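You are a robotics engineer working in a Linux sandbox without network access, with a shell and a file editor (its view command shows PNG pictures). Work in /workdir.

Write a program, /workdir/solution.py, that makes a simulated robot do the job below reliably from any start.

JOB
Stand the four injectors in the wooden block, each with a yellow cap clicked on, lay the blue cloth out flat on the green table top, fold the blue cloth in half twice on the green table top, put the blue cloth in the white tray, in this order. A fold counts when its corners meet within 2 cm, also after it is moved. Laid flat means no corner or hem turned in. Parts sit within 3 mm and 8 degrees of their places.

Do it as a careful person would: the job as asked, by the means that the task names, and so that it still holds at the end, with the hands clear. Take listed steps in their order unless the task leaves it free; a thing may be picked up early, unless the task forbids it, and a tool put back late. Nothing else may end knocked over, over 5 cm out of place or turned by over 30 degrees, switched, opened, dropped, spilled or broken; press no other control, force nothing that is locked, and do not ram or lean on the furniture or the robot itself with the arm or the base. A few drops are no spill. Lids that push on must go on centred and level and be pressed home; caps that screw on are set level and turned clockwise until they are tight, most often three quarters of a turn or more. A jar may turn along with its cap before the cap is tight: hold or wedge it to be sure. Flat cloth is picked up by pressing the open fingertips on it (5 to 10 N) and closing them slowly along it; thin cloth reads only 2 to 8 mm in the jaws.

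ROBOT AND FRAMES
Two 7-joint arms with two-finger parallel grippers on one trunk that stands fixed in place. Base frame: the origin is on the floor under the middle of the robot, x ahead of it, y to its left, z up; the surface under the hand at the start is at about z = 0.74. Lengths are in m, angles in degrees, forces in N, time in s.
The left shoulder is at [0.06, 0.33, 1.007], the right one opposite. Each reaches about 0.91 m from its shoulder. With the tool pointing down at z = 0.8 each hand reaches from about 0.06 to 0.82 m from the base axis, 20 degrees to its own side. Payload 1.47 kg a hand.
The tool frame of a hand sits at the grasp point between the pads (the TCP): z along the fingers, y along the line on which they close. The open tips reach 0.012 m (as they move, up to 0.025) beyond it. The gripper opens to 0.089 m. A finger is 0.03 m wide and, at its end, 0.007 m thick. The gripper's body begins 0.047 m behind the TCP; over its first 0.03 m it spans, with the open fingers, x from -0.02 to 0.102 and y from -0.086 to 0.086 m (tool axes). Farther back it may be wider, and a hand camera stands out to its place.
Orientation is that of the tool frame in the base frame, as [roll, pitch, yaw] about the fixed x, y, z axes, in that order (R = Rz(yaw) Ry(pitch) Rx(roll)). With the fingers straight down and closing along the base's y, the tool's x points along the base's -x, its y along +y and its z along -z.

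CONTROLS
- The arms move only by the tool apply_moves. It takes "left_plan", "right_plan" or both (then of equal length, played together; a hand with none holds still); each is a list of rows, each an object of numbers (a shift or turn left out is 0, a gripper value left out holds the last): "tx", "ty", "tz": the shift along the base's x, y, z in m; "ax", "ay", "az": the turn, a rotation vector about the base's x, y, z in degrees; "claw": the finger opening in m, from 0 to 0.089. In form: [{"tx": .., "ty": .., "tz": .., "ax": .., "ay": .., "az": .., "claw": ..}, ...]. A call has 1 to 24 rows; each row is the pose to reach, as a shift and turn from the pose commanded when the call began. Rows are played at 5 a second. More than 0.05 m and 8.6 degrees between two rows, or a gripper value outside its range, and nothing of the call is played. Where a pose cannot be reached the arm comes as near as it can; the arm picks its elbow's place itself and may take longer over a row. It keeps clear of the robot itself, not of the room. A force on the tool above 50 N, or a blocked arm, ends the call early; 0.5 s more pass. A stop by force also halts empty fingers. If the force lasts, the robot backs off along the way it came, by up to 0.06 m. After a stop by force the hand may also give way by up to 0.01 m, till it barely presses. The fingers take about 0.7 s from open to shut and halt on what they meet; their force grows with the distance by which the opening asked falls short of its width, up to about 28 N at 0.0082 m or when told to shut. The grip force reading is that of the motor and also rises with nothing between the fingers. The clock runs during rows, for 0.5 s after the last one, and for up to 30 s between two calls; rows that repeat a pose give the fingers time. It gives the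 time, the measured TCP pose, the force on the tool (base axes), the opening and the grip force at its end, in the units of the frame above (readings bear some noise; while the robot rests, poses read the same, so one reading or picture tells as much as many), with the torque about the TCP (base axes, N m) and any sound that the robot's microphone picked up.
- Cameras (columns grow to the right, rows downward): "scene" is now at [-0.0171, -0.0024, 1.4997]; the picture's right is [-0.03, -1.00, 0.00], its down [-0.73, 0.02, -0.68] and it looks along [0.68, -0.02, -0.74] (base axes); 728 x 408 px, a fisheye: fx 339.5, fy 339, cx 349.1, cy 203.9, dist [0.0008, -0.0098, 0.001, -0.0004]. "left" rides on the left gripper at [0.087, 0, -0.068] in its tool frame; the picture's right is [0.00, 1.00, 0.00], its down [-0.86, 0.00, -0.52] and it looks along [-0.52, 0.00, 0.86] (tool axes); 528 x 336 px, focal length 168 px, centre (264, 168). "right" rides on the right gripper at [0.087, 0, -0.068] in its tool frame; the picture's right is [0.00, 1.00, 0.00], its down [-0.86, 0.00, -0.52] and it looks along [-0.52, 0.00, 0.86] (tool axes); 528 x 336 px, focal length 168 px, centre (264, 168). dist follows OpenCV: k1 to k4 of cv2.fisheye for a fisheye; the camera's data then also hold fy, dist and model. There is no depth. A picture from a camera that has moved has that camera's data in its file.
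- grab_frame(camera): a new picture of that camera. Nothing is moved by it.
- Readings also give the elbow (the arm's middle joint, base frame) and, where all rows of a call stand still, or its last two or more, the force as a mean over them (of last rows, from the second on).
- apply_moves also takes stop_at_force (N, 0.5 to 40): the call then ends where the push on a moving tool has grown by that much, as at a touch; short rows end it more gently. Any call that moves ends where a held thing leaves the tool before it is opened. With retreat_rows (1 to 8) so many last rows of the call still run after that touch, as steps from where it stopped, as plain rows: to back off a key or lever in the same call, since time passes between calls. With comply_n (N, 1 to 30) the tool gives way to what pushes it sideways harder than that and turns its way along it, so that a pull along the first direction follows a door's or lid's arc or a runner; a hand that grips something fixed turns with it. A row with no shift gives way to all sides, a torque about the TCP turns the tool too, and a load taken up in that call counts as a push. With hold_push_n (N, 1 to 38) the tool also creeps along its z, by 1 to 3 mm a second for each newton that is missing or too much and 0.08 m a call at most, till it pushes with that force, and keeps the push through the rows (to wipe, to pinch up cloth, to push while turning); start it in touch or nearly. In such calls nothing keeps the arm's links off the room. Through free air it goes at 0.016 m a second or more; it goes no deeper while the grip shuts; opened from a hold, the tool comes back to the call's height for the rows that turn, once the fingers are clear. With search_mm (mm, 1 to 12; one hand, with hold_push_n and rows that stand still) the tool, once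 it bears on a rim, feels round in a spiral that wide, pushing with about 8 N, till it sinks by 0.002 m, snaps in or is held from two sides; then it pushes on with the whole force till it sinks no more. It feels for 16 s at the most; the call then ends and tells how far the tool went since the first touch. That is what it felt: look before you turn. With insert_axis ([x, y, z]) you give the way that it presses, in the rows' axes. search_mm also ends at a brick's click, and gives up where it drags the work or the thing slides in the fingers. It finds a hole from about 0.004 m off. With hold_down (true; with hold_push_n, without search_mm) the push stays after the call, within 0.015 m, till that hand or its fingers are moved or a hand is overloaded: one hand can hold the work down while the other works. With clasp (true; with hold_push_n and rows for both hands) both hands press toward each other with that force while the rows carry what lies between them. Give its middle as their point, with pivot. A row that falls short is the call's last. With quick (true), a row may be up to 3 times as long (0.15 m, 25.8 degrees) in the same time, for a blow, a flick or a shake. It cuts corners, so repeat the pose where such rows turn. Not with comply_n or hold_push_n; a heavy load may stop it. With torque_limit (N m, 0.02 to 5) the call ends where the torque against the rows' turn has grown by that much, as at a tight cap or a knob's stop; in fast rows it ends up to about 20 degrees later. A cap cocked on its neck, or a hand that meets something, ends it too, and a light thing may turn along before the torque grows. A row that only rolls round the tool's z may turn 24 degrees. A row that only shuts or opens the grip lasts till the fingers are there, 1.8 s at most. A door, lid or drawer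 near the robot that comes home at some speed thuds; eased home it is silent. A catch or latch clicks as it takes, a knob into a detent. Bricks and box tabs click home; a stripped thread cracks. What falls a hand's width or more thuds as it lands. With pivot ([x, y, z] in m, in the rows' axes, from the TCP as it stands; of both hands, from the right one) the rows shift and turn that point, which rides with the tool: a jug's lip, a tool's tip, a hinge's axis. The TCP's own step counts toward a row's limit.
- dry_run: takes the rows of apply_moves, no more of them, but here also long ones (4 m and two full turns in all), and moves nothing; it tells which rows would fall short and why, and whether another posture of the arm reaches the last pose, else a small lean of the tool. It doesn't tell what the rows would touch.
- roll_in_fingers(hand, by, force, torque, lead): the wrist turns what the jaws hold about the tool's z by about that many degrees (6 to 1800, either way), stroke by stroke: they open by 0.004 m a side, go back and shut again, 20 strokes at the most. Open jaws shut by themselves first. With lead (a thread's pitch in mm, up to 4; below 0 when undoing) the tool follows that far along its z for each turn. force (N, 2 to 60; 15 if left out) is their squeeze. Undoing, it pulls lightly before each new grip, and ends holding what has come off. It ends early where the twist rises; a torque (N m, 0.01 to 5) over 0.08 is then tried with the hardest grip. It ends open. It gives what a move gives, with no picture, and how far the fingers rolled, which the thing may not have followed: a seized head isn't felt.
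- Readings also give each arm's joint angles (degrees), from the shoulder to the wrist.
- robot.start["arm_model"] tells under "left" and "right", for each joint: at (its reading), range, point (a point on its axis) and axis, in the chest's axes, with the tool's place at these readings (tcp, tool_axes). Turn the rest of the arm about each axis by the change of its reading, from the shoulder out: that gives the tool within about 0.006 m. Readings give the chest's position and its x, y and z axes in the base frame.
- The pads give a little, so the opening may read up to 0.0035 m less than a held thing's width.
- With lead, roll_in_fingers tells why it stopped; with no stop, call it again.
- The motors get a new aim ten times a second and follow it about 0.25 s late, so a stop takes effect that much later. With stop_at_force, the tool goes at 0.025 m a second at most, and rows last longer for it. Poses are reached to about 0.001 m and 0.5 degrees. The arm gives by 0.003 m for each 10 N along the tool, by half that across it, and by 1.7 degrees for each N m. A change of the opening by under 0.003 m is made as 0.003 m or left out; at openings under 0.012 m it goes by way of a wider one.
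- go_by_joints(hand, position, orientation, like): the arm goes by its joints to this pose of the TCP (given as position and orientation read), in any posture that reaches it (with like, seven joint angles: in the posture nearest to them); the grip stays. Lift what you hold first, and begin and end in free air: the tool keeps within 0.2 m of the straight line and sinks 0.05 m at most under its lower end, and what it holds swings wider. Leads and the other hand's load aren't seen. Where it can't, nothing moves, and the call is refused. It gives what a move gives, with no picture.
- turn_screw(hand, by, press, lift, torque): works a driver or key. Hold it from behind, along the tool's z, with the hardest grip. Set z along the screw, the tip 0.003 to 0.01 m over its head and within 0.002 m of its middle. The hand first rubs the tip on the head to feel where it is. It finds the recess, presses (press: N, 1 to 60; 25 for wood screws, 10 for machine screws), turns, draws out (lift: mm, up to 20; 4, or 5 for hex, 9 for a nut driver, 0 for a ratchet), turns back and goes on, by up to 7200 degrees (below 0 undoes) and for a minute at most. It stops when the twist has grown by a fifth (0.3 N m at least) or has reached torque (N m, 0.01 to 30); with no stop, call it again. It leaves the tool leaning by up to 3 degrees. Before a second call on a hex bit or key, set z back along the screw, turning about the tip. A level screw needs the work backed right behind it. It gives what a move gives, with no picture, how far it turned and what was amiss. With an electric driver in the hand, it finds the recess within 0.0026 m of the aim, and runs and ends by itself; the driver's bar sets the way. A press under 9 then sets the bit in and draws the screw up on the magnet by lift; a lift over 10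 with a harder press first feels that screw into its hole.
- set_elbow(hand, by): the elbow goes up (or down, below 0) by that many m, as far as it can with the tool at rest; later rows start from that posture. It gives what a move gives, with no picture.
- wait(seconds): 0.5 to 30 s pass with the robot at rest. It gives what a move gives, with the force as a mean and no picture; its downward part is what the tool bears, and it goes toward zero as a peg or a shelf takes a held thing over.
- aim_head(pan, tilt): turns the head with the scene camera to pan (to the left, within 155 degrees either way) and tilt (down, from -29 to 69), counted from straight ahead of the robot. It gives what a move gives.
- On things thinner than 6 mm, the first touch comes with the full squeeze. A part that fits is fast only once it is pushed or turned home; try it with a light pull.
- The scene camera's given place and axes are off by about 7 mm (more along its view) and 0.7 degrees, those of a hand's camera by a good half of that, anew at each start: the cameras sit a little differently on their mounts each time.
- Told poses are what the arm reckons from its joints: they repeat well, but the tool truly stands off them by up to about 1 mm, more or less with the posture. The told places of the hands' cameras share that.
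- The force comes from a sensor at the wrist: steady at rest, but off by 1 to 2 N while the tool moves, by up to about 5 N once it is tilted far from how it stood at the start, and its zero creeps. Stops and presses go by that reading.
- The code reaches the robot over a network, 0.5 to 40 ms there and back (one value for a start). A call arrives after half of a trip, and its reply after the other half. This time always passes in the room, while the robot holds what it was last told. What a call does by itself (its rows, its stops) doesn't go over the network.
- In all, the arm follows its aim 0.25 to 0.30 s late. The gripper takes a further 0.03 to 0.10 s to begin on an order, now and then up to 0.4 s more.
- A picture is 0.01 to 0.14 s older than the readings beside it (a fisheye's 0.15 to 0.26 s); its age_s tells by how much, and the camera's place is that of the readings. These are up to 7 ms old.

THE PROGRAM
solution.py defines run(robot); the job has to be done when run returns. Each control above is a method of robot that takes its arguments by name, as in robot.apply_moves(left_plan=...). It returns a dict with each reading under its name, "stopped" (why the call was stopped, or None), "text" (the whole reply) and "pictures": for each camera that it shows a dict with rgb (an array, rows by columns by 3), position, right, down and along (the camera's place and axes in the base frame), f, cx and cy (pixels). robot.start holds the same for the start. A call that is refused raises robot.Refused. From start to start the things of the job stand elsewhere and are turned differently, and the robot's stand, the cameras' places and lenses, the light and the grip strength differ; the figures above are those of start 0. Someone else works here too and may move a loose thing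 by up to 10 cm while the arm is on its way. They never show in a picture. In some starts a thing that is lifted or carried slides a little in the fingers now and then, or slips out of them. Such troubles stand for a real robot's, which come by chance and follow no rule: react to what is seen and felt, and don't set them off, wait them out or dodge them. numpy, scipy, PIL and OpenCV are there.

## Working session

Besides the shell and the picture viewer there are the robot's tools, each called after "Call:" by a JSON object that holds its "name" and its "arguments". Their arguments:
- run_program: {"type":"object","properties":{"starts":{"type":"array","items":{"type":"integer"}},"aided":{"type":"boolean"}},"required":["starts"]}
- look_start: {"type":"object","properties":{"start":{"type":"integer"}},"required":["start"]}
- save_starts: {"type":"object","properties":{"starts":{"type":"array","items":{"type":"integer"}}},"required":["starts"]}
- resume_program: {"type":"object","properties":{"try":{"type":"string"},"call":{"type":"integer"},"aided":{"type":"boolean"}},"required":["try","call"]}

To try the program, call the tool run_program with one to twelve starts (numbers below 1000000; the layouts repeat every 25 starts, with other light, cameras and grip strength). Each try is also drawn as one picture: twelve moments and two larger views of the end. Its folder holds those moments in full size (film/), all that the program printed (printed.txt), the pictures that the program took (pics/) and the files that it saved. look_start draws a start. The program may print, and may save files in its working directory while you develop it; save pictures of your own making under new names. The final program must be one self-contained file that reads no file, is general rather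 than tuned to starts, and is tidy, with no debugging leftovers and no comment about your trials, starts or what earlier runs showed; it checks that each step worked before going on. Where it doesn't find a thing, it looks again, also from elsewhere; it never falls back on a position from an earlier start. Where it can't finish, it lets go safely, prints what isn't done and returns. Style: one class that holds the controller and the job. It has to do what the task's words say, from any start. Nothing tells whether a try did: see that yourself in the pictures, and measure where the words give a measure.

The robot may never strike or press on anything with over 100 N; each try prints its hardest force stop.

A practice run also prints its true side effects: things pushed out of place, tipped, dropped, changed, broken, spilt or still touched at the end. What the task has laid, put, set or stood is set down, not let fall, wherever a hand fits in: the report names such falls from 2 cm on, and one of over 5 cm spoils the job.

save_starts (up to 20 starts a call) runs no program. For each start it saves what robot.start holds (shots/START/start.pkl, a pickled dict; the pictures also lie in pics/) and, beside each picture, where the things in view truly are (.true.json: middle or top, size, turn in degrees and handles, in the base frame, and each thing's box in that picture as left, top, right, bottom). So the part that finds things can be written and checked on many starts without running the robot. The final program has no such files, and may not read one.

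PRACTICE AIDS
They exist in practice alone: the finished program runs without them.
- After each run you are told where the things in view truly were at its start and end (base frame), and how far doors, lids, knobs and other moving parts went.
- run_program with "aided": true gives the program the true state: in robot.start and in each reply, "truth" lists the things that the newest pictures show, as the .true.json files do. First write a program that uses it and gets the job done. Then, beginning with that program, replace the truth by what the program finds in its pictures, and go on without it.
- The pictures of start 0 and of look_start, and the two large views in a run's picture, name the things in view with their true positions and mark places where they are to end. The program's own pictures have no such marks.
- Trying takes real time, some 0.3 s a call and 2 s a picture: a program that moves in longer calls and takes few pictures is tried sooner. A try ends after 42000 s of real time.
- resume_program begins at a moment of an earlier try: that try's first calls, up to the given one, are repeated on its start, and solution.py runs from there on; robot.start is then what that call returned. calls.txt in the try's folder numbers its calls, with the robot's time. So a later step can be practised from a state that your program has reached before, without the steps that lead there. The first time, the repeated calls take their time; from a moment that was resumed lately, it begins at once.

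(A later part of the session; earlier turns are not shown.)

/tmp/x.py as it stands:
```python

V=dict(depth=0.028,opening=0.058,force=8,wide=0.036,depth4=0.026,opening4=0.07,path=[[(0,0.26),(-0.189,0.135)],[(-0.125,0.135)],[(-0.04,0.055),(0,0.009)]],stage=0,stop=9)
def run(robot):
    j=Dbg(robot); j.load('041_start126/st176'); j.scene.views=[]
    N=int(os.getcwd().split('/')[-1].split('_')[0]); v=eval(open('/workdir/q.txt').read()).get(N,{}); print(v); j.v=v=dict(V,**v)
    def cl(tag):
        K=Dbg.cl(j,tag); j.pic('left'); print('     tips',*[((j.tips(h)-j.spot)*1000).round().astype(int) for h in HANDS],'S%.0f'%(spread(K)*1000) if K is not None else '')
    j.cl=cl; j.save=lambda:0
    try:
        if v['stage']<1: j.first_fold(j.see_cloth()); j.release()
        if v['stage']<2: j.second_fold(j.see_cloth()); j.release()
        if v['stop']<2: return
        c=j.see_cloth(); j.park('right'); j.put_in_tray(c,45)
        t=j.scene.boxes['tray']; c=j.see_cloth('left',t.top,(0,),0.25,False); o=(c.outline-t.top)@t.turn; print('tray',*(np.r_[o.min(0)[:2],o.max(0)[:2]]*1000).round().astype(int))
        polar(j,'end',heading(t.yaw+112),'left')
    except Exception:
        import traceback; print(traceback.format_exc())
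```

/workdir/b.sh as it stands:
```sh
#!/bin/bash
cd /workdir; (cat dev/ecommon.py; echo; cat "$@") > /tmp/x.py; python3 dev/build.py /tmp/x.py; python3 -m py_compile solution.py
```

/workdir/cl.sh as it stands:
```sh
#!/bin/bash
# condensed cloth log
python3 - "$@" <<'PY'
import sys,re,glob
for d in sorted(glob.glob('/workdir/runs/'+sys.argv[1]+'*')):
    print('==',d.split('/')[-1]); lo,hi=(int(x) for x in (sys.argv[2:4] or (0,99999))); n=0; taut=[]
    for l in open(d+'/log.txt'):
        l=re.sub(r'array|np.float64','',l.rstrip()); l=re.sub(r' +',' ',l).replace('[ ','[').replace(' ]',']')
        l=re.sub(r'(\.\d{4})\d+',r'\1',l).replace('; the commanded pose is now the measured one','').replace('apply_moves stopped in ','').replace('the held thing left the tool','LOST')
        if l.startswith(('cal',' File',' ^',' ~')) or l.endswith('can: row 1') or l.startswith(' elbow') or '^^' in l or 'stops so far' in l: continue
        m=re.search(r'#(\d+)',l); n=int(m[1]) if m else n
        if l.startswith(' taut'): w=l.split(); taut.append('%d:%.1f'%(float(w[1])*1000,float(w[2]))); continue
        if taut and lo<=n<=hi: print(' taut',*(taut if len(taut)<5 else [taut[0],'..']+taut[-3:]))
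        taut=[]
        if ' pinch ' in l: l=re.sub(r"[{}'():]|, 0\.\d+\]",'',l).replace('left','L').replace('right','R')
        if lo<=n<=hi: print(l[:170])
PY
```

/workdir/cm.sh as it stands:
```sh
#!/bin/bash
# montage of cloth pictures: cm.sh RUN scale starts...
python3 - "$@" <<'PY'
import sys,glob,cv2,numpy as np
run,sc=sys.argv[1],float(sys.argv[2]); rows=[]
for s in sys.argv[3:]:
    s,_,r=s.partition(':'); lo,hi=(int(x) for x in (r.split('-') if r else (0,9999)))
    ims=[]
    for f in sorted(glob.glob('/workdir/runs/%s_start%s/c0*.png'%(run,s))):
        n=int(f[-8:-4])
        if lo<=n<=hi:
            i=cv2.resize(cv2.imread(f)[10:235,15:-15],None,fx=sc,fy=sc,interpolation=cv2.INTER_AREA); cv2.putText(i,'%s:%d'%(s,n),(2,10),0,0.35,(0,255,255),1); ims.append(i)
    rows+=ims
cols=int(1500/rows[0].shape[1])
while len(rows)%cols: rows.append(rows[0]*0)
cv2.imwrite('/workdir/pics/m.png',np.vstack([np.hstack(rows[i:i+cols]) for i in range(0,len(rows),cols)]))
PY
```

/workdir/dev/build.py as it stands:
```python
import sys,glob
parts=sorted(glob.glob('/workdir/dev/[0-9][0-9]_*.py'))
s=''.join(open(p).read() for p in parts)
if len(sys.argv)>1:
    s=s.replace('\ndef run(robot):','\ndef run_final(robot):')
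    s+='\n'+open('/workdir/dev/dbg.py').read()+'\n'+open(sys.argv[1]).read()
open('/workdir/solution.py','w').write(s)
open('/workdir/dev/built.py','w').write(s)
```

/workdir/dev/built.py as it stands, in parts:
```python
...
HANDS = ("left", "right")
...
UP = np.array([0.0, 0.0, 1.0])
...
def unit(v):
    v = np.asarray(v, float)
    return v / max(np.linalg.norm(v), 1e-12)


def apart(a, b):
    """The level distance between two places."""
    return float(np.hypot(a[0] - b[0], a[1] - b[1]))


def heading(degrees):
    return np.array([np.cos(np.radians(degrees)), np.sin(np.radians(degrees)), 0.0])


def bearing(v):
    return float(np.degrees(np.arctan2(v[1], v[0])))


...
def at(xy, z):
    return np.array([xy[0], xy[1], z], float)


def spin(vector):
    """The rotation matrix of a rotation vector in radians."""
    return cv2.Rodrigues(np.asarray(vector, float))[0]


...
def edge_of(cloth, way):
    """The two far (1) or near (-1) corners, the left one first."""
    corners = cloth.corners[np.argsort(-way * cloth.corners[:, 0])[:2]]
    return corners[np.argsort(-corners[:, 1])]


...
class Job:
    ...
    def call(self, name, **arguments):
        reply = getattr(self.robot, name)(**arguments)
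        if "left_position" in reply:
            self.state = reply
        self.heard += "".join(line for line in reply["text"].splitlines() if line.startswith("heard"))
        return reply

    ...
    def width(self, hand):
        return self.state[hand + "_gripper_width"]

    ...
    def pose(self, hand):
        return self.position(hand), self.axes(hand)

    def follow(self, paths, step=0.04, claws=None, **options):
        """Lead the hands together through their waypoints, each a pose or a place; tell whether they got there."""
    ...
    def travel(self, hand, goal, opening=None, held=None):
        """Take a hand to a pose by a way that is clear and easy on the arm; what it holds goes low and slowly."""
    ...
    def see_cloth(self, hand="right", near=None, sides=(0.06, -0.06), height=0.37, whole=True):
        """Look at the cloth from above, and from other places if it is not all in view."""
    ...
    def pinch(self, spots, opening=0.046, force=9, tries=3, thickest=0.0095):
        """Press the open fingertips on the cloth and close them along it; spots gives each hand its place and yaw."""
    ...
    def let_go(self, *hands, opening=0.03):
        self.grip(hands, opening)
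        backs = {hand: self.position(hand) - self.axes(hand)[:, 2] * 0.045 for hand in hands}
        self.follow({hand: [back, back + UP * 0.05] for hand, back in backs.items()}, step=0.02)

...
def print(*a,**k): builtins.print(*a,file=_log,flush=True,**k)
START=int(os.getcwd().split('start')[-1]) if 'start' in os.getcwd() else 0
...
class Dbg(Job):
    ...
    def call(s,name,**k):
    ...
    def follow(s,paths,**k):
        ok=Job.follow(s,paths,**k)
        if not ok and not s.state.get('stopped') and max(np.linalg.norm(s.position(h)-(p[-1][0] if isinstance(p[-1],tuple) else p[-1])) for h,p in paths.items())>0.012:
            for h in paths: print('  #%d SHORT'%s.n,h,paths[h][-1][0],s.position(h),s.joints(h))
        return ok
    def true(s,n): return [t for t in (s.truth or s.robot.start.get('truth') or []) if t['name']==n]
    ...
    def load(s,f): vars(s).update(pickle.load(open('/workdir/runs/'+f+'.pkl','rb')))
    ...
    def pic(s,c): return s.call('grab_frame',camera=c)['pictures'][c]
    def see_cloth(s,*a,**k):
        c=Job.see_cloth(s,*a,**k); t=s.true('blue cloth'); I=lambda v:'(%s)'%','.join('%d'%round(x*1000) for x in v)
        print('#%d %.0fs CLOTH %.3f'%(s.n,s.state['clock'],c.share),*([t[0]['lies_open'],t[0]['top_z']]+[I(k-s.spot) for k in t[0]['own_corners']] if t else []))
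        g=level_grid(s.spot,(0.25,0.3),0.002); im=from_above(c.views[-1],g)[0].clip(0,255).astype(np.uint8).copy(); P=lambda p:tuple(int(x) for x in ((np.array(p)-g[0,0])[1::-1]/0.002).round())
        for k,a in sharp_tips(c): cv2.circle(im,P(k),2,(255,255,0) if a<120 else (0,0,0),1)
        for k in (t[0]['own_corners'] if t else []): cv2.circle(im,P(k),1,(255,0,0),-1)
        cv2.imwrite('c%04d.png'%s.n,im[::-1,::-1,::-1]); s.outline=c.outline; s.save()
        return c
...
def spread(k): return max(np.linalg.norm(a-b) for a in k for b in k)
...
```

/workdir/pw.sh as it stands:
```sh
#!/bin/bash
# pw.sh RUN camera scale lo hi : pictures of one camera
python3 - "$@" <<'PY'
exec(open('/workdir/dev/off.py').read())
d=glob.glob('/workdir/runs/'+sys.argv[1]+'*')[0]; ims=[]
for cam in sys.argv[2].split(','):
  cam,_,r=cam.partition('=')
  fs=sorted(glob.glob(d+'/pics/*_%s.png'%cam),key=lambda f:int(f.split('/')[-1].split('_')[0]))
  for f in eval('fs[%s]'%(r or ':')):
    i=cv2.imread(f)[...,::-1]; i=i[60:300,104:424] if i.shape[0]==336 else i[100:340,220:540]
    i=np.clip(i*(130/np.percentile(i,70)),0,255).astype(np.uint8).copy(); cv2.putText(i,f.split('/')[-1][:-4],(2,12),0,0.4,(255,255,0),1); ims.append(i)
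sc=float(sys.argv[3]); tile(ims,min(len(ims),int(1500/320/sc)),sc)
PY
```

View /workdir/pics/m.png

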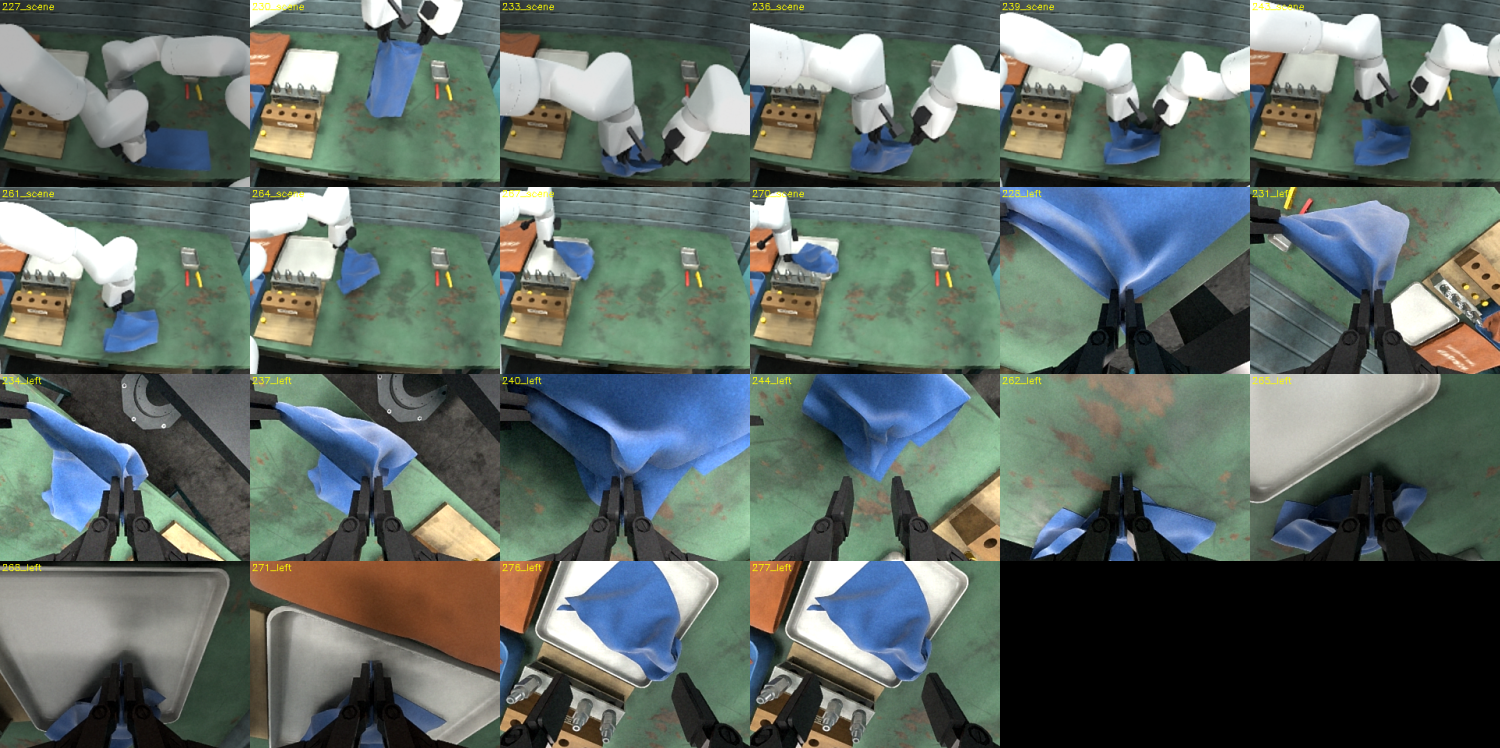

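```bash
cd /workdir && ./f2.sh 051; ./cm.sh 051 0.9 151:405-437 152:238-268 157:275-305 159:300-331 153:225-254 161:220-252
```

```text
151 try1 right 18 -24 r59,l43 | #421 0,19 9,7 -1,-12 -7,-14 z9,1,6,9 S35 | #434 -4,14 7,-8 -1,-2 -1,-3 z1,2,5,6 S26
152 try1 right 18 -12 r44,l39 | #253 -4,13 -6,1 9,-10 1,-3 z14,6,1,10 S31 | #266 -9,19 -4,1 8,-13 6,-7 z1,1,2,3 S38
153 try1 right 18 -24 r43,l43 | #239 0,11 0,1 0,0 0,-12 z9,4,4,13 S25 | #251 -2,9 0,-2 0,-4 2,-2 z1,2,6,11 S17
154 try1 right 11 -12 r43,l71 | #241 1,12 0,0 1,-5 -2,-6 z9,5,2,9 S20 | #253 -1,12 0,1 1,-7 0,-5 z1,3,4,6 S20
156 try2 right 18 -24 r35,l48 | #306 -4,16 2,8 0,-10 1,-15 z11,1,11,17 S33 | #318 -8,16 2,-16 0,1 6,-1 z1,1,8,9 S34
157 try1 right 18 -12 r40,l40 | #289 1,6 7,12 -2,-9 -6,-9 z12,3,3,8 S27 | #303 -3,15 6,-9 -1,-4 -1,-1 z1,1,3,4 S27
158 try1 right 11 -12 r44,l48 | #252 0,13 -2,1 5,0 -2,-14 z7,3,3,10 S28 | #264 -2,8 -1,-1 3,-4 0,-3 z1,3,4,13 S18
159 try1 right 18 -24 r40,l48 | #317 -7,8 22,17 -5,-11 -9,-15 z8,1,5,7 S46 | #329 -9,17 21,-15 -3,0 -8,-1 z1,1,1,1 S46
161 try1 right 11 -24 r44,l48 | #236 0,7 1,4 -1,2 0,-14 z7,1,2,9 S22 | #250 -1,9 2,-3 -1,-3 0,-1 z1,1,3,8 S14
163 try1 right 11 -24 r35,l73 | #856 2,19 15,21 -3,-21 -14,-18 z1,14,3,7 S51 | #870 4,0 20,11 -10,-6 -14,-5 z1,4,3,3 S38
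164 try1 right 18 -24 r64,l43 | #305 1,11 0,10 -1,-4 0,-17 z9,6,5,10 S29 | #317 0,9 2,0 -1,-4 -1,-3 z1,2,5,9 S15
```

View /workdir/pics/m.png

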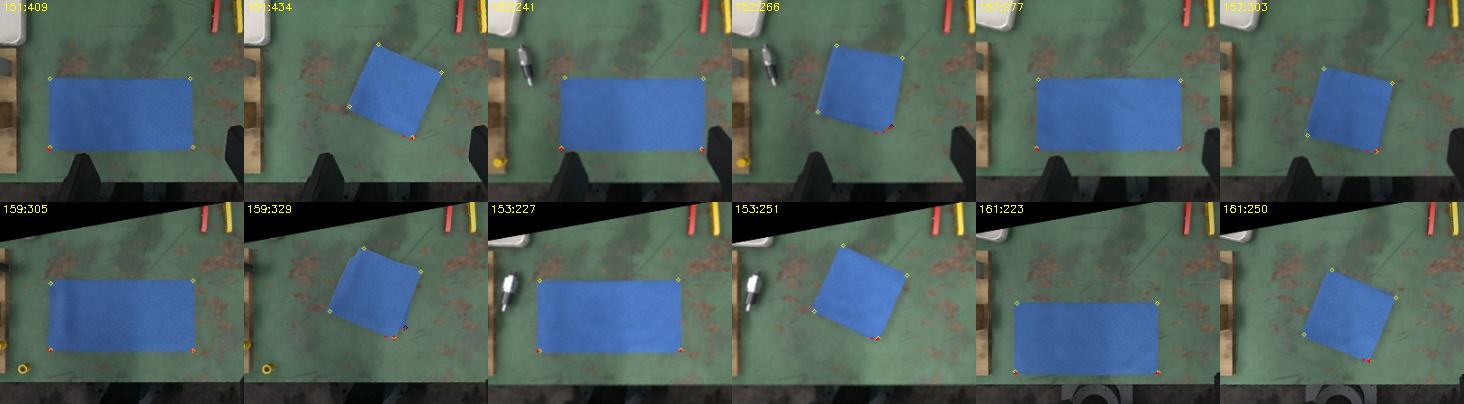

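```bash
cd /workdir && for r in 037 038 039 040 041; do echo "== $r: $(grep -h -A2 'def variant' runs/${r}_*/solution.py | head -2 | tr '\n' ' ' | cut -c1-250)"; grep -h -B1 -A0 'OTHER\[far\]: (loose' $(ls -d runs/${r}_*|head -1)/solution.py | sed 's/  */ /g'; ./f2.sh $r | cut -c1-150; done; python3 -c "import mujoco" 2>&1 | tail -1; nproc
```

```text
== 037: def variant(i):     r=(0,12)[i%2] 
 if not self.pinch({far: (closed - along * 0.02, bearing(along), [lean]),
 OTHER[far]: (loose + along * 0.02, bearing(-along), [22 - lean])}, self.v["op2"], 12, 0.003):
75 try1 left 11 0.05 l36,r120 r40 | #229 -3,7 11,4 2,-8 -10,-3 z46,23,30,51 S36 | #242 -1,17 11,-15 1,-12 -11,9 z2,1,3,1 S36
76 try1 right 18 0.05 r19,l55 r48 | #164 6,11 4,4 -5,-6 -6,-10 z8,4,3,10 S26 | #177 3,11 6,-1 -2,-6 -6,-3 z1,1,3,8 S19
78 try1 right 18 0.05 r40,l100 l68 | #252 11,27 6,2 -3,-8 -14,-21 z46,43,45,74 S62 | #264 4,9 9,-11 -1,-8 -12,11 z1,1,7,13 S34
79 try1 left 11 -0.07 l31,r44 | #238 -20,11 -17,3 44,-18 -5,2 z27,19,1,38 S77 | #251 -18,14 -14,3 41,-27 -7,8 z1,3,2,6 S73
80 try1 right 18 0.05 r40,l40 | #214 -1,12 1,-4 4,-6 -5,-1 z13,8,4,17 S22 | #227 -2,9 1,-4 6,-8 -4,3 z1,4,5,2 S20
81 try1 right 18 0.05 r36,l52 | #229 0,6 -1,0 4,-2 -3,-4 z7,4,5,9 S12 | #241 -3,8 0,-1 4,-3 0,-4 z1,2,3,4 S15
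84 try1 right 18 0.05 r36,l65 | #332 0,6 -1,4 5,0 -4,-10 z7,1,3,9 S18 | #344 -2,10 0,-1 3,-5 0,-2 z1,1,5,6 S18
86 try1 right 11 -0.03 r61,l34 | #261 -6,7 8,7 3,0 -6,-14 z19,5,7,32 S38 | #274 -11,36 10,-13 3,-17 -1,-5 z1,1,2,4 S56
87 try1 left 18 -0.03 l32,r72 | #206 4,31 -13,8 18,-23 -9,-16 z29,26,5,31 S61 | #218 0,13 -8,6 14,-18 -5,0 z1,6,1,5 S35
88 try1 right 11 -0.03 r40,l61 | #229 0,12 3,10 2,-11 -6,-11 z8,3,5,23 S31 | #241 -4,7 4,-2 1,-6 -1,1 z1,1,2,4 S15
89 try1 right 18 0.05 r19,l23 r65,l57 | #363 14,7 0,7 1,-9 -15,-6 z23,20,25,47 S41 | #376 5,4 2,-4 3,-8 -11,7 z2,5,14,1 S25
== 038: def variant(i): return dict(under=0.01,lean=(11,18)[i%2],force=12) def run(robot): 
 if not self.pinch({far: (closed - along * 0.02 + aside, bearing(along), [lean]),
 OTHER[far]: (loose + along * 0.02 + aside, bearing(-along), [22 - lean])}, opening, self.v["force"], 1):
100 try1 left 11 0 l32,r52 | #241 11,8 -1,2 1,-5 -11,-4 z6,4,3,26 S33 | #254 7,4 3,-5 4,-10 -14,12 z1,4,7,2 S30
100 try4 left 11 0 l36,r52 | #1078 -57,173 -57,173 57,-173 57,-173 z1,1,40,40 S368 | #1092 -57,173 -57,173 57,-173 57,-173 z1,1,40,40 S368
101 try4 right 18 -12 r33,l55 | #328 -2,9 -4,1 8,2 0,-12 z10,6,3,22 S26 | #340 -6,7 -1,-3 7,-9 0,5 z1,3,2,9 S22
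101 try2 right 18 -12 r48,l59 | #563 1,16 0,0 3,-1 -4,-15 z8,8,5,23 S36 | #575 -2,2 2,-3 0,-5 0,6 z1,2,4,6 S12
102 try2 right 18 -12 r25,l53 | #290 8,8 -2,0 0,-6 -7,-2 z11,7,5,18 S21 | #304 7,9 -3,-2 0,-7 -3,0 z1,3,3,5 S19
104 try1 right 11 -12 r53,l46 | #240 7,7 1,-2 5,-5 -14,0 z8,2,2,26 S32 | #254 1,6 5,-5 4,-10 -12,9 z1,3,5,1 S26
105 try2 right 18 -24 r35,l49 | #259 7,19 2,4 1,-13 -11,-10 z12,8,8,29 S40 | #272 0,9 6,-8 2,-9 -8,8 z2,3,8,1 S22
106 try3 right 18 -12 r36,l47 | #342 0,17 0,17 -3,-13 4,-20 z17,8,8,15 S39 | #354 -4,13 1,-2 0,-8 3,-2 z2,1,3,6 S23
106 try2 right 18 -12 r36,l44 | #784 -2,24 -12,5 4,-22 11,-7 z33,5,9,5 S53 | #796 0,38 -5,-11 -4,-11 10,-15 z1,3,15,5 S55
107 try2 right 18 -12 r31,l65 | #441 -3,16 -25,22 1,-26 27,-12 z27,3,10,1 S63 | #456 -6,36 -17,-7 -3,-6 28,-21 z1,1,25,1 S68
110 try1 right 18 -12 r35,l67 | #199 1,12 0,9 3,-6 -4,-15 z7,3,2,15 S30 | #212 -1,6 1,-2 1,-6 -1,3 z1,3,5,12 S14
110 try2 right 18 -12 r40,l56 | #424 1,13 0,5 0,-9 -1,-8 z9,8,6,18 S24 | #437 -2,8 3,-2 0,-5 -1,0 z1,1,2,5 S15
114 try1 right 11 -24 r37,l44 | #264 5,6 1,0 6,-3 -13,-2 z5,1,7,26 S30 | #276 1,5 3,-6 5,-8 -9,8 z1,1,2,1 S23
114 try3 right 11 -24 r37,l37 | #951 25,11 5,8 -5,-1 -25,-18 z1,6,5,50 S77 | #963 23,-3 7,-8 -4,-12 -26,24 z1,1,5,6 S57
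83 try2 right 11 -12 r61,l58 | #279 6,19 22,3 -15,0 -13,-22 z14,2,23,29 S52 | #293 -8,5 31,-9 -12,0 -11,4 z1,1,4,12 S47
83 try2 right 11 -12 r64,l67 | #842 -16,7 4,5 6,-1 5,-11 z17,15,4,7 S30 | #856 -18,11 6,6 5,-9 5,-9 z3,1,5,9 S32
== 039: 
 if not self.pinch({far: (closed - along * 0.02 + aside, bearing(along), [lean]),
 OTHER[far]: (loose + along * 0.02 + aside, bearing(-along), [22 - lean])}, opening, self.v["force"], 1):
== 040: 
 if not self.pinch({far: (closed - along * 0.02 + aside, bearing(along), [lean]),
 OTHER[far]: (loose + along * 0.02 + aside, bearing(-along), [22 - lean])}, opening, self.v["force"], 1):
== 041: def variant(i): return dict(under=0.01,force=12,opening=0.083,aside=0.003) def run(robot): 
 if not self.pinch({far: (closed - along * 0.02, bearing(along), [lean]),
 OTHER[far]: (loose + along * 0.02, bearing(-along), [22 - lean])}, self.v["opening"], self.v["force"], 1):
125 try1 right 18 0 r60,l44 | #323 -7,11 5,11 -1,-5 3,-17 z33,20,19,36 S32 | #337 -10,14 1,0 1,-11 6,-3 z1,1,1,13 S28
126 try1 right 18 -12 r45,l63 | #187 0,24 14,0 -8,-2 -6,-21 z13,1,22,26 S48 | #200 -3,5 16,-18 -7,5 -5,6 z1,1,2,8 S34
127 try1 right 18 -12 r53,l61 | #250 0,12 5,10 5,-11 -10,-11 z9,5,4,19 S31 | #263 -1,6 2,-1 4,-6 -6,2 z1,2,4,6 S15
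128 try1 right 11 -12 r43,l76 | #263 -13,14 -12,7 21,-7 3,-14 z8,5,6,16 S42 | #275 -18,6 -14,-2 21,-3 11,0 z1,6,6,14 S41
129 try1 right 4 0 r36,l48 | #331 8,14 11,11 -4,-3 -15,-22 z24,20,36,37 S47 | #345 14,26 5,-6 -8,-10 -11,-10 z1,1,12,16 S47
132 try1 right 18 -12 r44,l64 | #243 8,6 -9,2 5,-2 -4,-6 z7,7,11,22 S24 | #256 5,1 -15,0 8,-4 1,3 z2,4,5,8 S25
133 try1 right 11 -12 r39,l51 | #316 3,14 -1,2 2,-6 -4,-10 z8,5,2,20 S29 | #328 0,5 0,-3 4,-8 -4,5 z1,3,5,9 S18
135 try2 right 18 -12 r67,l40 | #379 7,17 5,-1 2,-7 -16,-8 z9,11,4,32 S43 | #393 2,4 7,-2 4,-13 -14,11 z1,4,6,7 S31
136 try1 right 4 -24 r47,l51 | #460 -1,23 3,5 1,-13 -3,-15 z10,1,13,12 S39 | #474 -2,7 0,-12 2,3 0,1 z1,2,16,19 S22
138 try1 right 18 -24 r48,l56 | #338 5,5 -2,5 6,-1 -8,-8 z10,4,6,21 S23 | #352 -2,5 1,-3 7,-7 -6,4 z6,6,5,12 S20
139 try1 right 18 -24 r40,l48 | #230 -6,11 -5,12 6,-6 5,-17 z10,6,4,10 S31 | #243 -11,11 -7,1 8,-7 10,-5 z1,1,3,4 S27
2Traceback (most recent call last):
  File "<stdin>", line 11, in <module>
ValueError: matmul: Input operand 1 has a mismatch in its core dimension 0, with gufunc signature (n?,k),(k,m?)->(n?,m?) (size 2 is different from 3)
```

```bash
cd /workdir && cp dev/15_folding.py dev/old15z.txt && cp dev/old15c.txt dev/15_folding.py && cat > dev/e30.py <<'EOF'
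FROM={126:('041',176),152:('051',241),157:('051',277),151:('051',409)}
def run(robot):
    j=Dbg(robot); j.load('%s_start%d/st%d'%(FROM[START][0],START,FROM[START][1])); j.scene.views=[]; j.save=lambda:0
    N=int(os.getcwd().split('/')[-1].split('_')[0]); v=eval(open('/workdir/q.txt').read()).get(N,{}); print(v); j.v=v=dict(dict(force=8,opening=0.068,lean0=2,lean=18,up=0.004,z=0.012,op2=0.06),**v)
    try:
        cloth=j.see_cloth(); K=np.array(j.true('blue cloth')[0]['own_corners']); o=np.argsort(-K[:,1]); order=sorted(o[:2],key=lambda i:-K[i,2])+sorted(o[2:],key=lambda i:K[i,2])
        I=lambda v:'(%s)'%','.join('%d'%round(x*1000) for x in v)
        def cl(tag,cam='left'):
            j.pic(cam); K=np.array(j.true('blue cloth')[0]['own_corners'])[order]; R=(K-at(K.mean(0),.74))@spin([0,0,np.radians(j.tn)])
            print('>',j.n,tag,'S%.0f'%(spread(K)*1000),*map(I,R),j.width('left'),j.width('right'))
        j.tn=0; cl('start','right')
        corners, ends = edge_of(cloth, -1), edge_of(cloth, 1)
        across = unit(2 * (corners[0] - corners[1]) + ends[0] - ends[1])
        along, slope = np.cross(across, UP), ends.mean(axis=0) - corners.mean(axis=0)
        loose = corners.mean(axis=0) + across * (slope @ across / 3)
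        closed = loose + along * (slope @ along); far,near,lean='right','left',v['lean']
        j.pinch({far:(closed-along*0.02,bearing(along),[v['lean0']])},v['opening'],v['force'],1,0.02); cl('far','scene'); j.pic('right')
        mid=at((loose+closed)/2,0.74); half=apart(loose,closed)/2-0.02
        P=j.crease_poses(far,lean,mid+UP*v['up'],bearing(along),half)
        j.follow({far:[P[far]]},step=0.01); cl('tilt','scene'); j.pic('right')
        p,a=P[near]; p=p+UP*(v['z']-v['up'])
        j.travel(near,(p+[-0.01,0.04,0.08],a),v['op2']); j.follow({near:[p+UP*0.05,p]},step=0.02); cl('over')
        j.call('apply_moves',left_plan=[{'claw':float(w)} for w in [*np.arange(v['op2']-0.007,0.0125,-0.007),0,0,0]]); cl('shut')
        turn,x,y=-12,0,0.03
        path = [(-0.23, 0.146), (-0.23, 0.133), (-0.13, 0.101), (-0.085, 0.071), (-0.04, 0.027), (-0.005, 0.012), (0, 0.009)]
        stops=[mid + UP * 0.15] + [j.spot + [x, y, height] + heading(turn + 90) * ahead for ahead, height in path]
        poses = [j.crease_poses(far, lean, stop, turn, half) for stop in stops]
        for q in poses: q[near]=(q[near][0]+UP*(v['z']-v['up']),q[near][1])
        j.follow({hand: [pose[hand] for pose in poses[:3]] for hand in HANDS}, step=0.025); j.tn=turn; cl('hang')
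        j.follow({hand: [pose[hand] for pose in poses[3:]] for hand in HANDS}, step=0.025)
        j.let_go(*HANDS, opening=0.022); cl('end')
    except Exception:
        import traceback; print(traceback.format_exc())
EOF
./b.sh dev/e30.py
```

```text
(no output)
```

Call:
{"name": "resume_program", "arguments": {"try": "041_start126", "call": 176, "aided": true}}

```text
start 126: the program ran to its end; ended at 437 s after 29 calls; force stops 0; side effects: none; picture: runs/053_start126/film.png
truly, at the start (base frame, m): tested injector middle [0.57, 0.344, 0.802], turned -90.0 degrees; tested injector middle [0.57, 0.298, 0.802], turned -90.0 degrees; tested injector middle [0.57, 0.252, 0.802], turned -90.0 degrees; tested injector middle [0.57, 0.206, 0.802], turned -90.0 degrees; yellow dust cap middle [0.528, 0.278, 0.759], turned -95.0 degrees; yellow dust cap middle [0.524, 0.373, 0.759], turned 161.0 degrees; yellow dust cap middle [0.529, 0.33, 0.759], turned 143.0 degrees; yellow dust cap middle [0.407, 0.355, 0.759], turned 63.0 degrees; blue cloth middle [0.413, -0.366, 0.757], its own corners [[0.519, -0.292, 0.741], [0.479, -0.402, 0.741], [0.343, -0.378, 0.741], [0.331, -0.284, 0.741]], 29% lying open; green table top top [0.67, 0.09, 0.74], turned -90.0 degrees; cloth tray top [0.74, 0.275, 0.744], turned -90.0 degrees; carrying block middle [0.472, 0.275, 0.777], turned -90.0 degrees; injector board middle [0.48, 0.275, 0.77], turned -90.0 degrees; red peg middle [0.685, -0.255, 0.746], turned -4.0 degrees; yellow peg middle [0.685, -0.305, 0.746], turned 5.0 degrees
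truly, at the end (base frame, m): tested injector middle [0.57, 0.298, 0.802], turned -90.0 degrees; tested injector middle [0.57, 0.252, 0.802], turned -90.0 degrees; tested injector middle [0.57, 0.206, 0.802], turned -90.0 degrees; blue cloth middle [0.484, -0.074, 0.746], its own corners [[0.397, -0.137, 0.744], [0.395, -0.129, 0.747], [0.415, -0.129, 0.741], [0.416, -0.163, 0.741]], 27% lying open; green table top top [0.67, 0.09, 0.74], turned -90.0 degrees; cloth tray top [0.74, 0.275, 0.744], turned -90.0 degrees; red peg middle [0.685, -0.255, 0.746], turned -4.0 degrees; carrying block middle [0.472, 0.275, 0.777], turned -90.0 degrees; injector board middle [0.48, 0.275, 0.77], turned -90.0 degrees; yellow peg middle [0.685, -0.305, 0.746], turned 5.0 degrees; peg tin middle [0.795, -0.275, 0.755], turned 0.0 degrees; white tray middle [0.74, 0.275, 0.751], turned -90.0 degrees
```

```bash
cd /workdir; ./cl.sh 053; ./pw.sh 053 scene,right=-2:,left 1.15
```

```text
== 053_start126
{}
#6 386s CLOTH 0.535 0.49 0.754 (-99,-158,1) (-102,-157,6) (-101,157,11) (-102,156,5)
> 7 start S315 (0,158,11) (-1,156,5) (2,-158,1) (-1,-156,6) 0.0885 0.0885
 #12 pinch R [0.036, 0.001, 1, 0.0033
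> 13 far S297 (1,147,12) (-2,149,7) (1,-149,1) (0,-147,5) 0.0885 0.0033
> 16 tilt S295 (2,145,12) (-2,148,7) (1,-147,1) (-1,-145,5) 0.0885 0.0033
> 21 over S295 (2,145,12) (-2,148,7) (1,-147,1) (-1,-145,5) 0.0597 0.0033
> 23 shut S283 (5,135,12) (5,142,6) (-3,-141,1) (-5,-137,4) 0.0111 0.0033
> 25 hang S70 (11,15,14) (12,33,1) (-7,-20,4) (-16,-29,19) 0.0111 0.0033
> 29 end S40 (7,12,1) (15,-21,1) (-9,1,4) (-13,8,7) 0.0225 0.0225
```

View /workdir/pics/m.png

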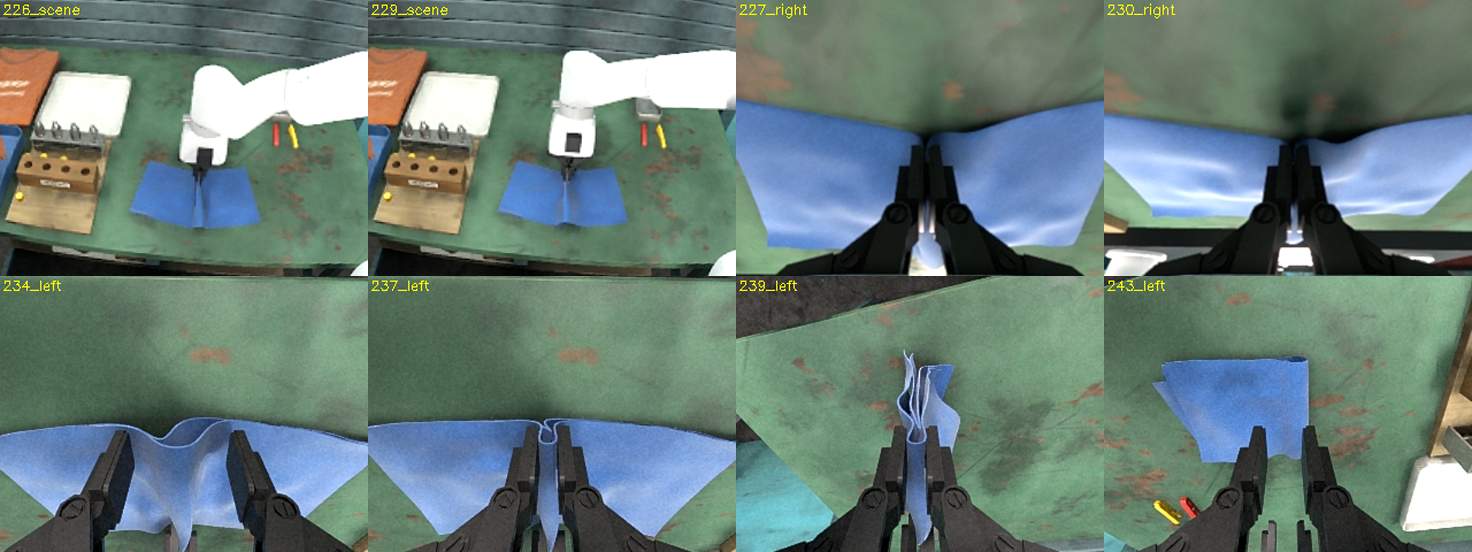

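```bash
cd /workdir && ls && ls dev && wc -l dev/0*.py dev/1*.py && cat b.sh && cat dev/build.py
```

```text
__pycache__
b.sh
cl.sh
cm.sh
data
dev
dev_old
f2.sh
f3.sh
fo.sh
km.sh
lg.sh
lg2.sh
pics
pv.sh
pw.sh
q.txt
runs
shots
sm.sh
solution.py
start0
tab.py
v.sh
00_head.py
02_pictures.py
03_shapes.py
04_finding.py
05_planning.py
06_cloth.py
10_motion.py
11_looking.py
12_handling.py
13_injectors.py
14_cloth.py
15_folding.py
base0.py
build.py
built.py
caps.py
dbg.py
e1.py
e10.py
e11.py
e12.py
e13.py
e14.py
e15.py
e16.py
e17.py
e18.py
e19.py
e2.py
e20.py
e21.py
e22.py
e23.py
e24.py
e25.py
e26.py
e27.py
e28.py
e29.py
e3.py
e30.py
e4.py
e5.py
e6.py
e7.py
e8.py
e9.py
ecommon.py
ed.py
fake.py
mont.py
off.py
old14.txt
old14b.txt
old14c.txt
old15.txt
old15b.txt
old15c.txt
old15z.txt
old_15_folding.txt
r6.py
r7.py
show.py
t1.py
t2.py
t3.py
t4.py
tcommon.py
   101 dev/00_head.py
   119 dev/02_pictures.py
    95 dev/03_shapes.py
   316 dev/04_finding.py
   111 dev/05_planning.py
    80 dev/06_cloth.py
   217 dev/10_motion.py
   167 dev/11_looking.py
   168 dev/12_handling.py
   226 dev/13_injectors.py
   293 dev/14_cloth.py
   126 dev/15_folding.py
  2019 total
#!/bin/bash
cd /workdir; (cat dev/ecommon.py; echo; cat "$@") > /tmp/x.py; python3 dev/build.py /tmp/x.py; python3 -m py_compile solution.py
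import sys,glob
parts=sorted(glob.glob('/workdir/dev/[0-9][0-9]_*.py'))
s=''.join(open(p).read() for p in parts)
if len(sys.argv)>1:
    s=s.replace('\ndef run(robot):','\ndef run_final(robot):')
    s+='\n'+open('/workdir/dev/dbg.py').read()+'\n'+open(sys.argv[1]).read()
open('/workdir/solution.py','w').write(s)
open('/workdir/dev/built.py','w').write(s)
```

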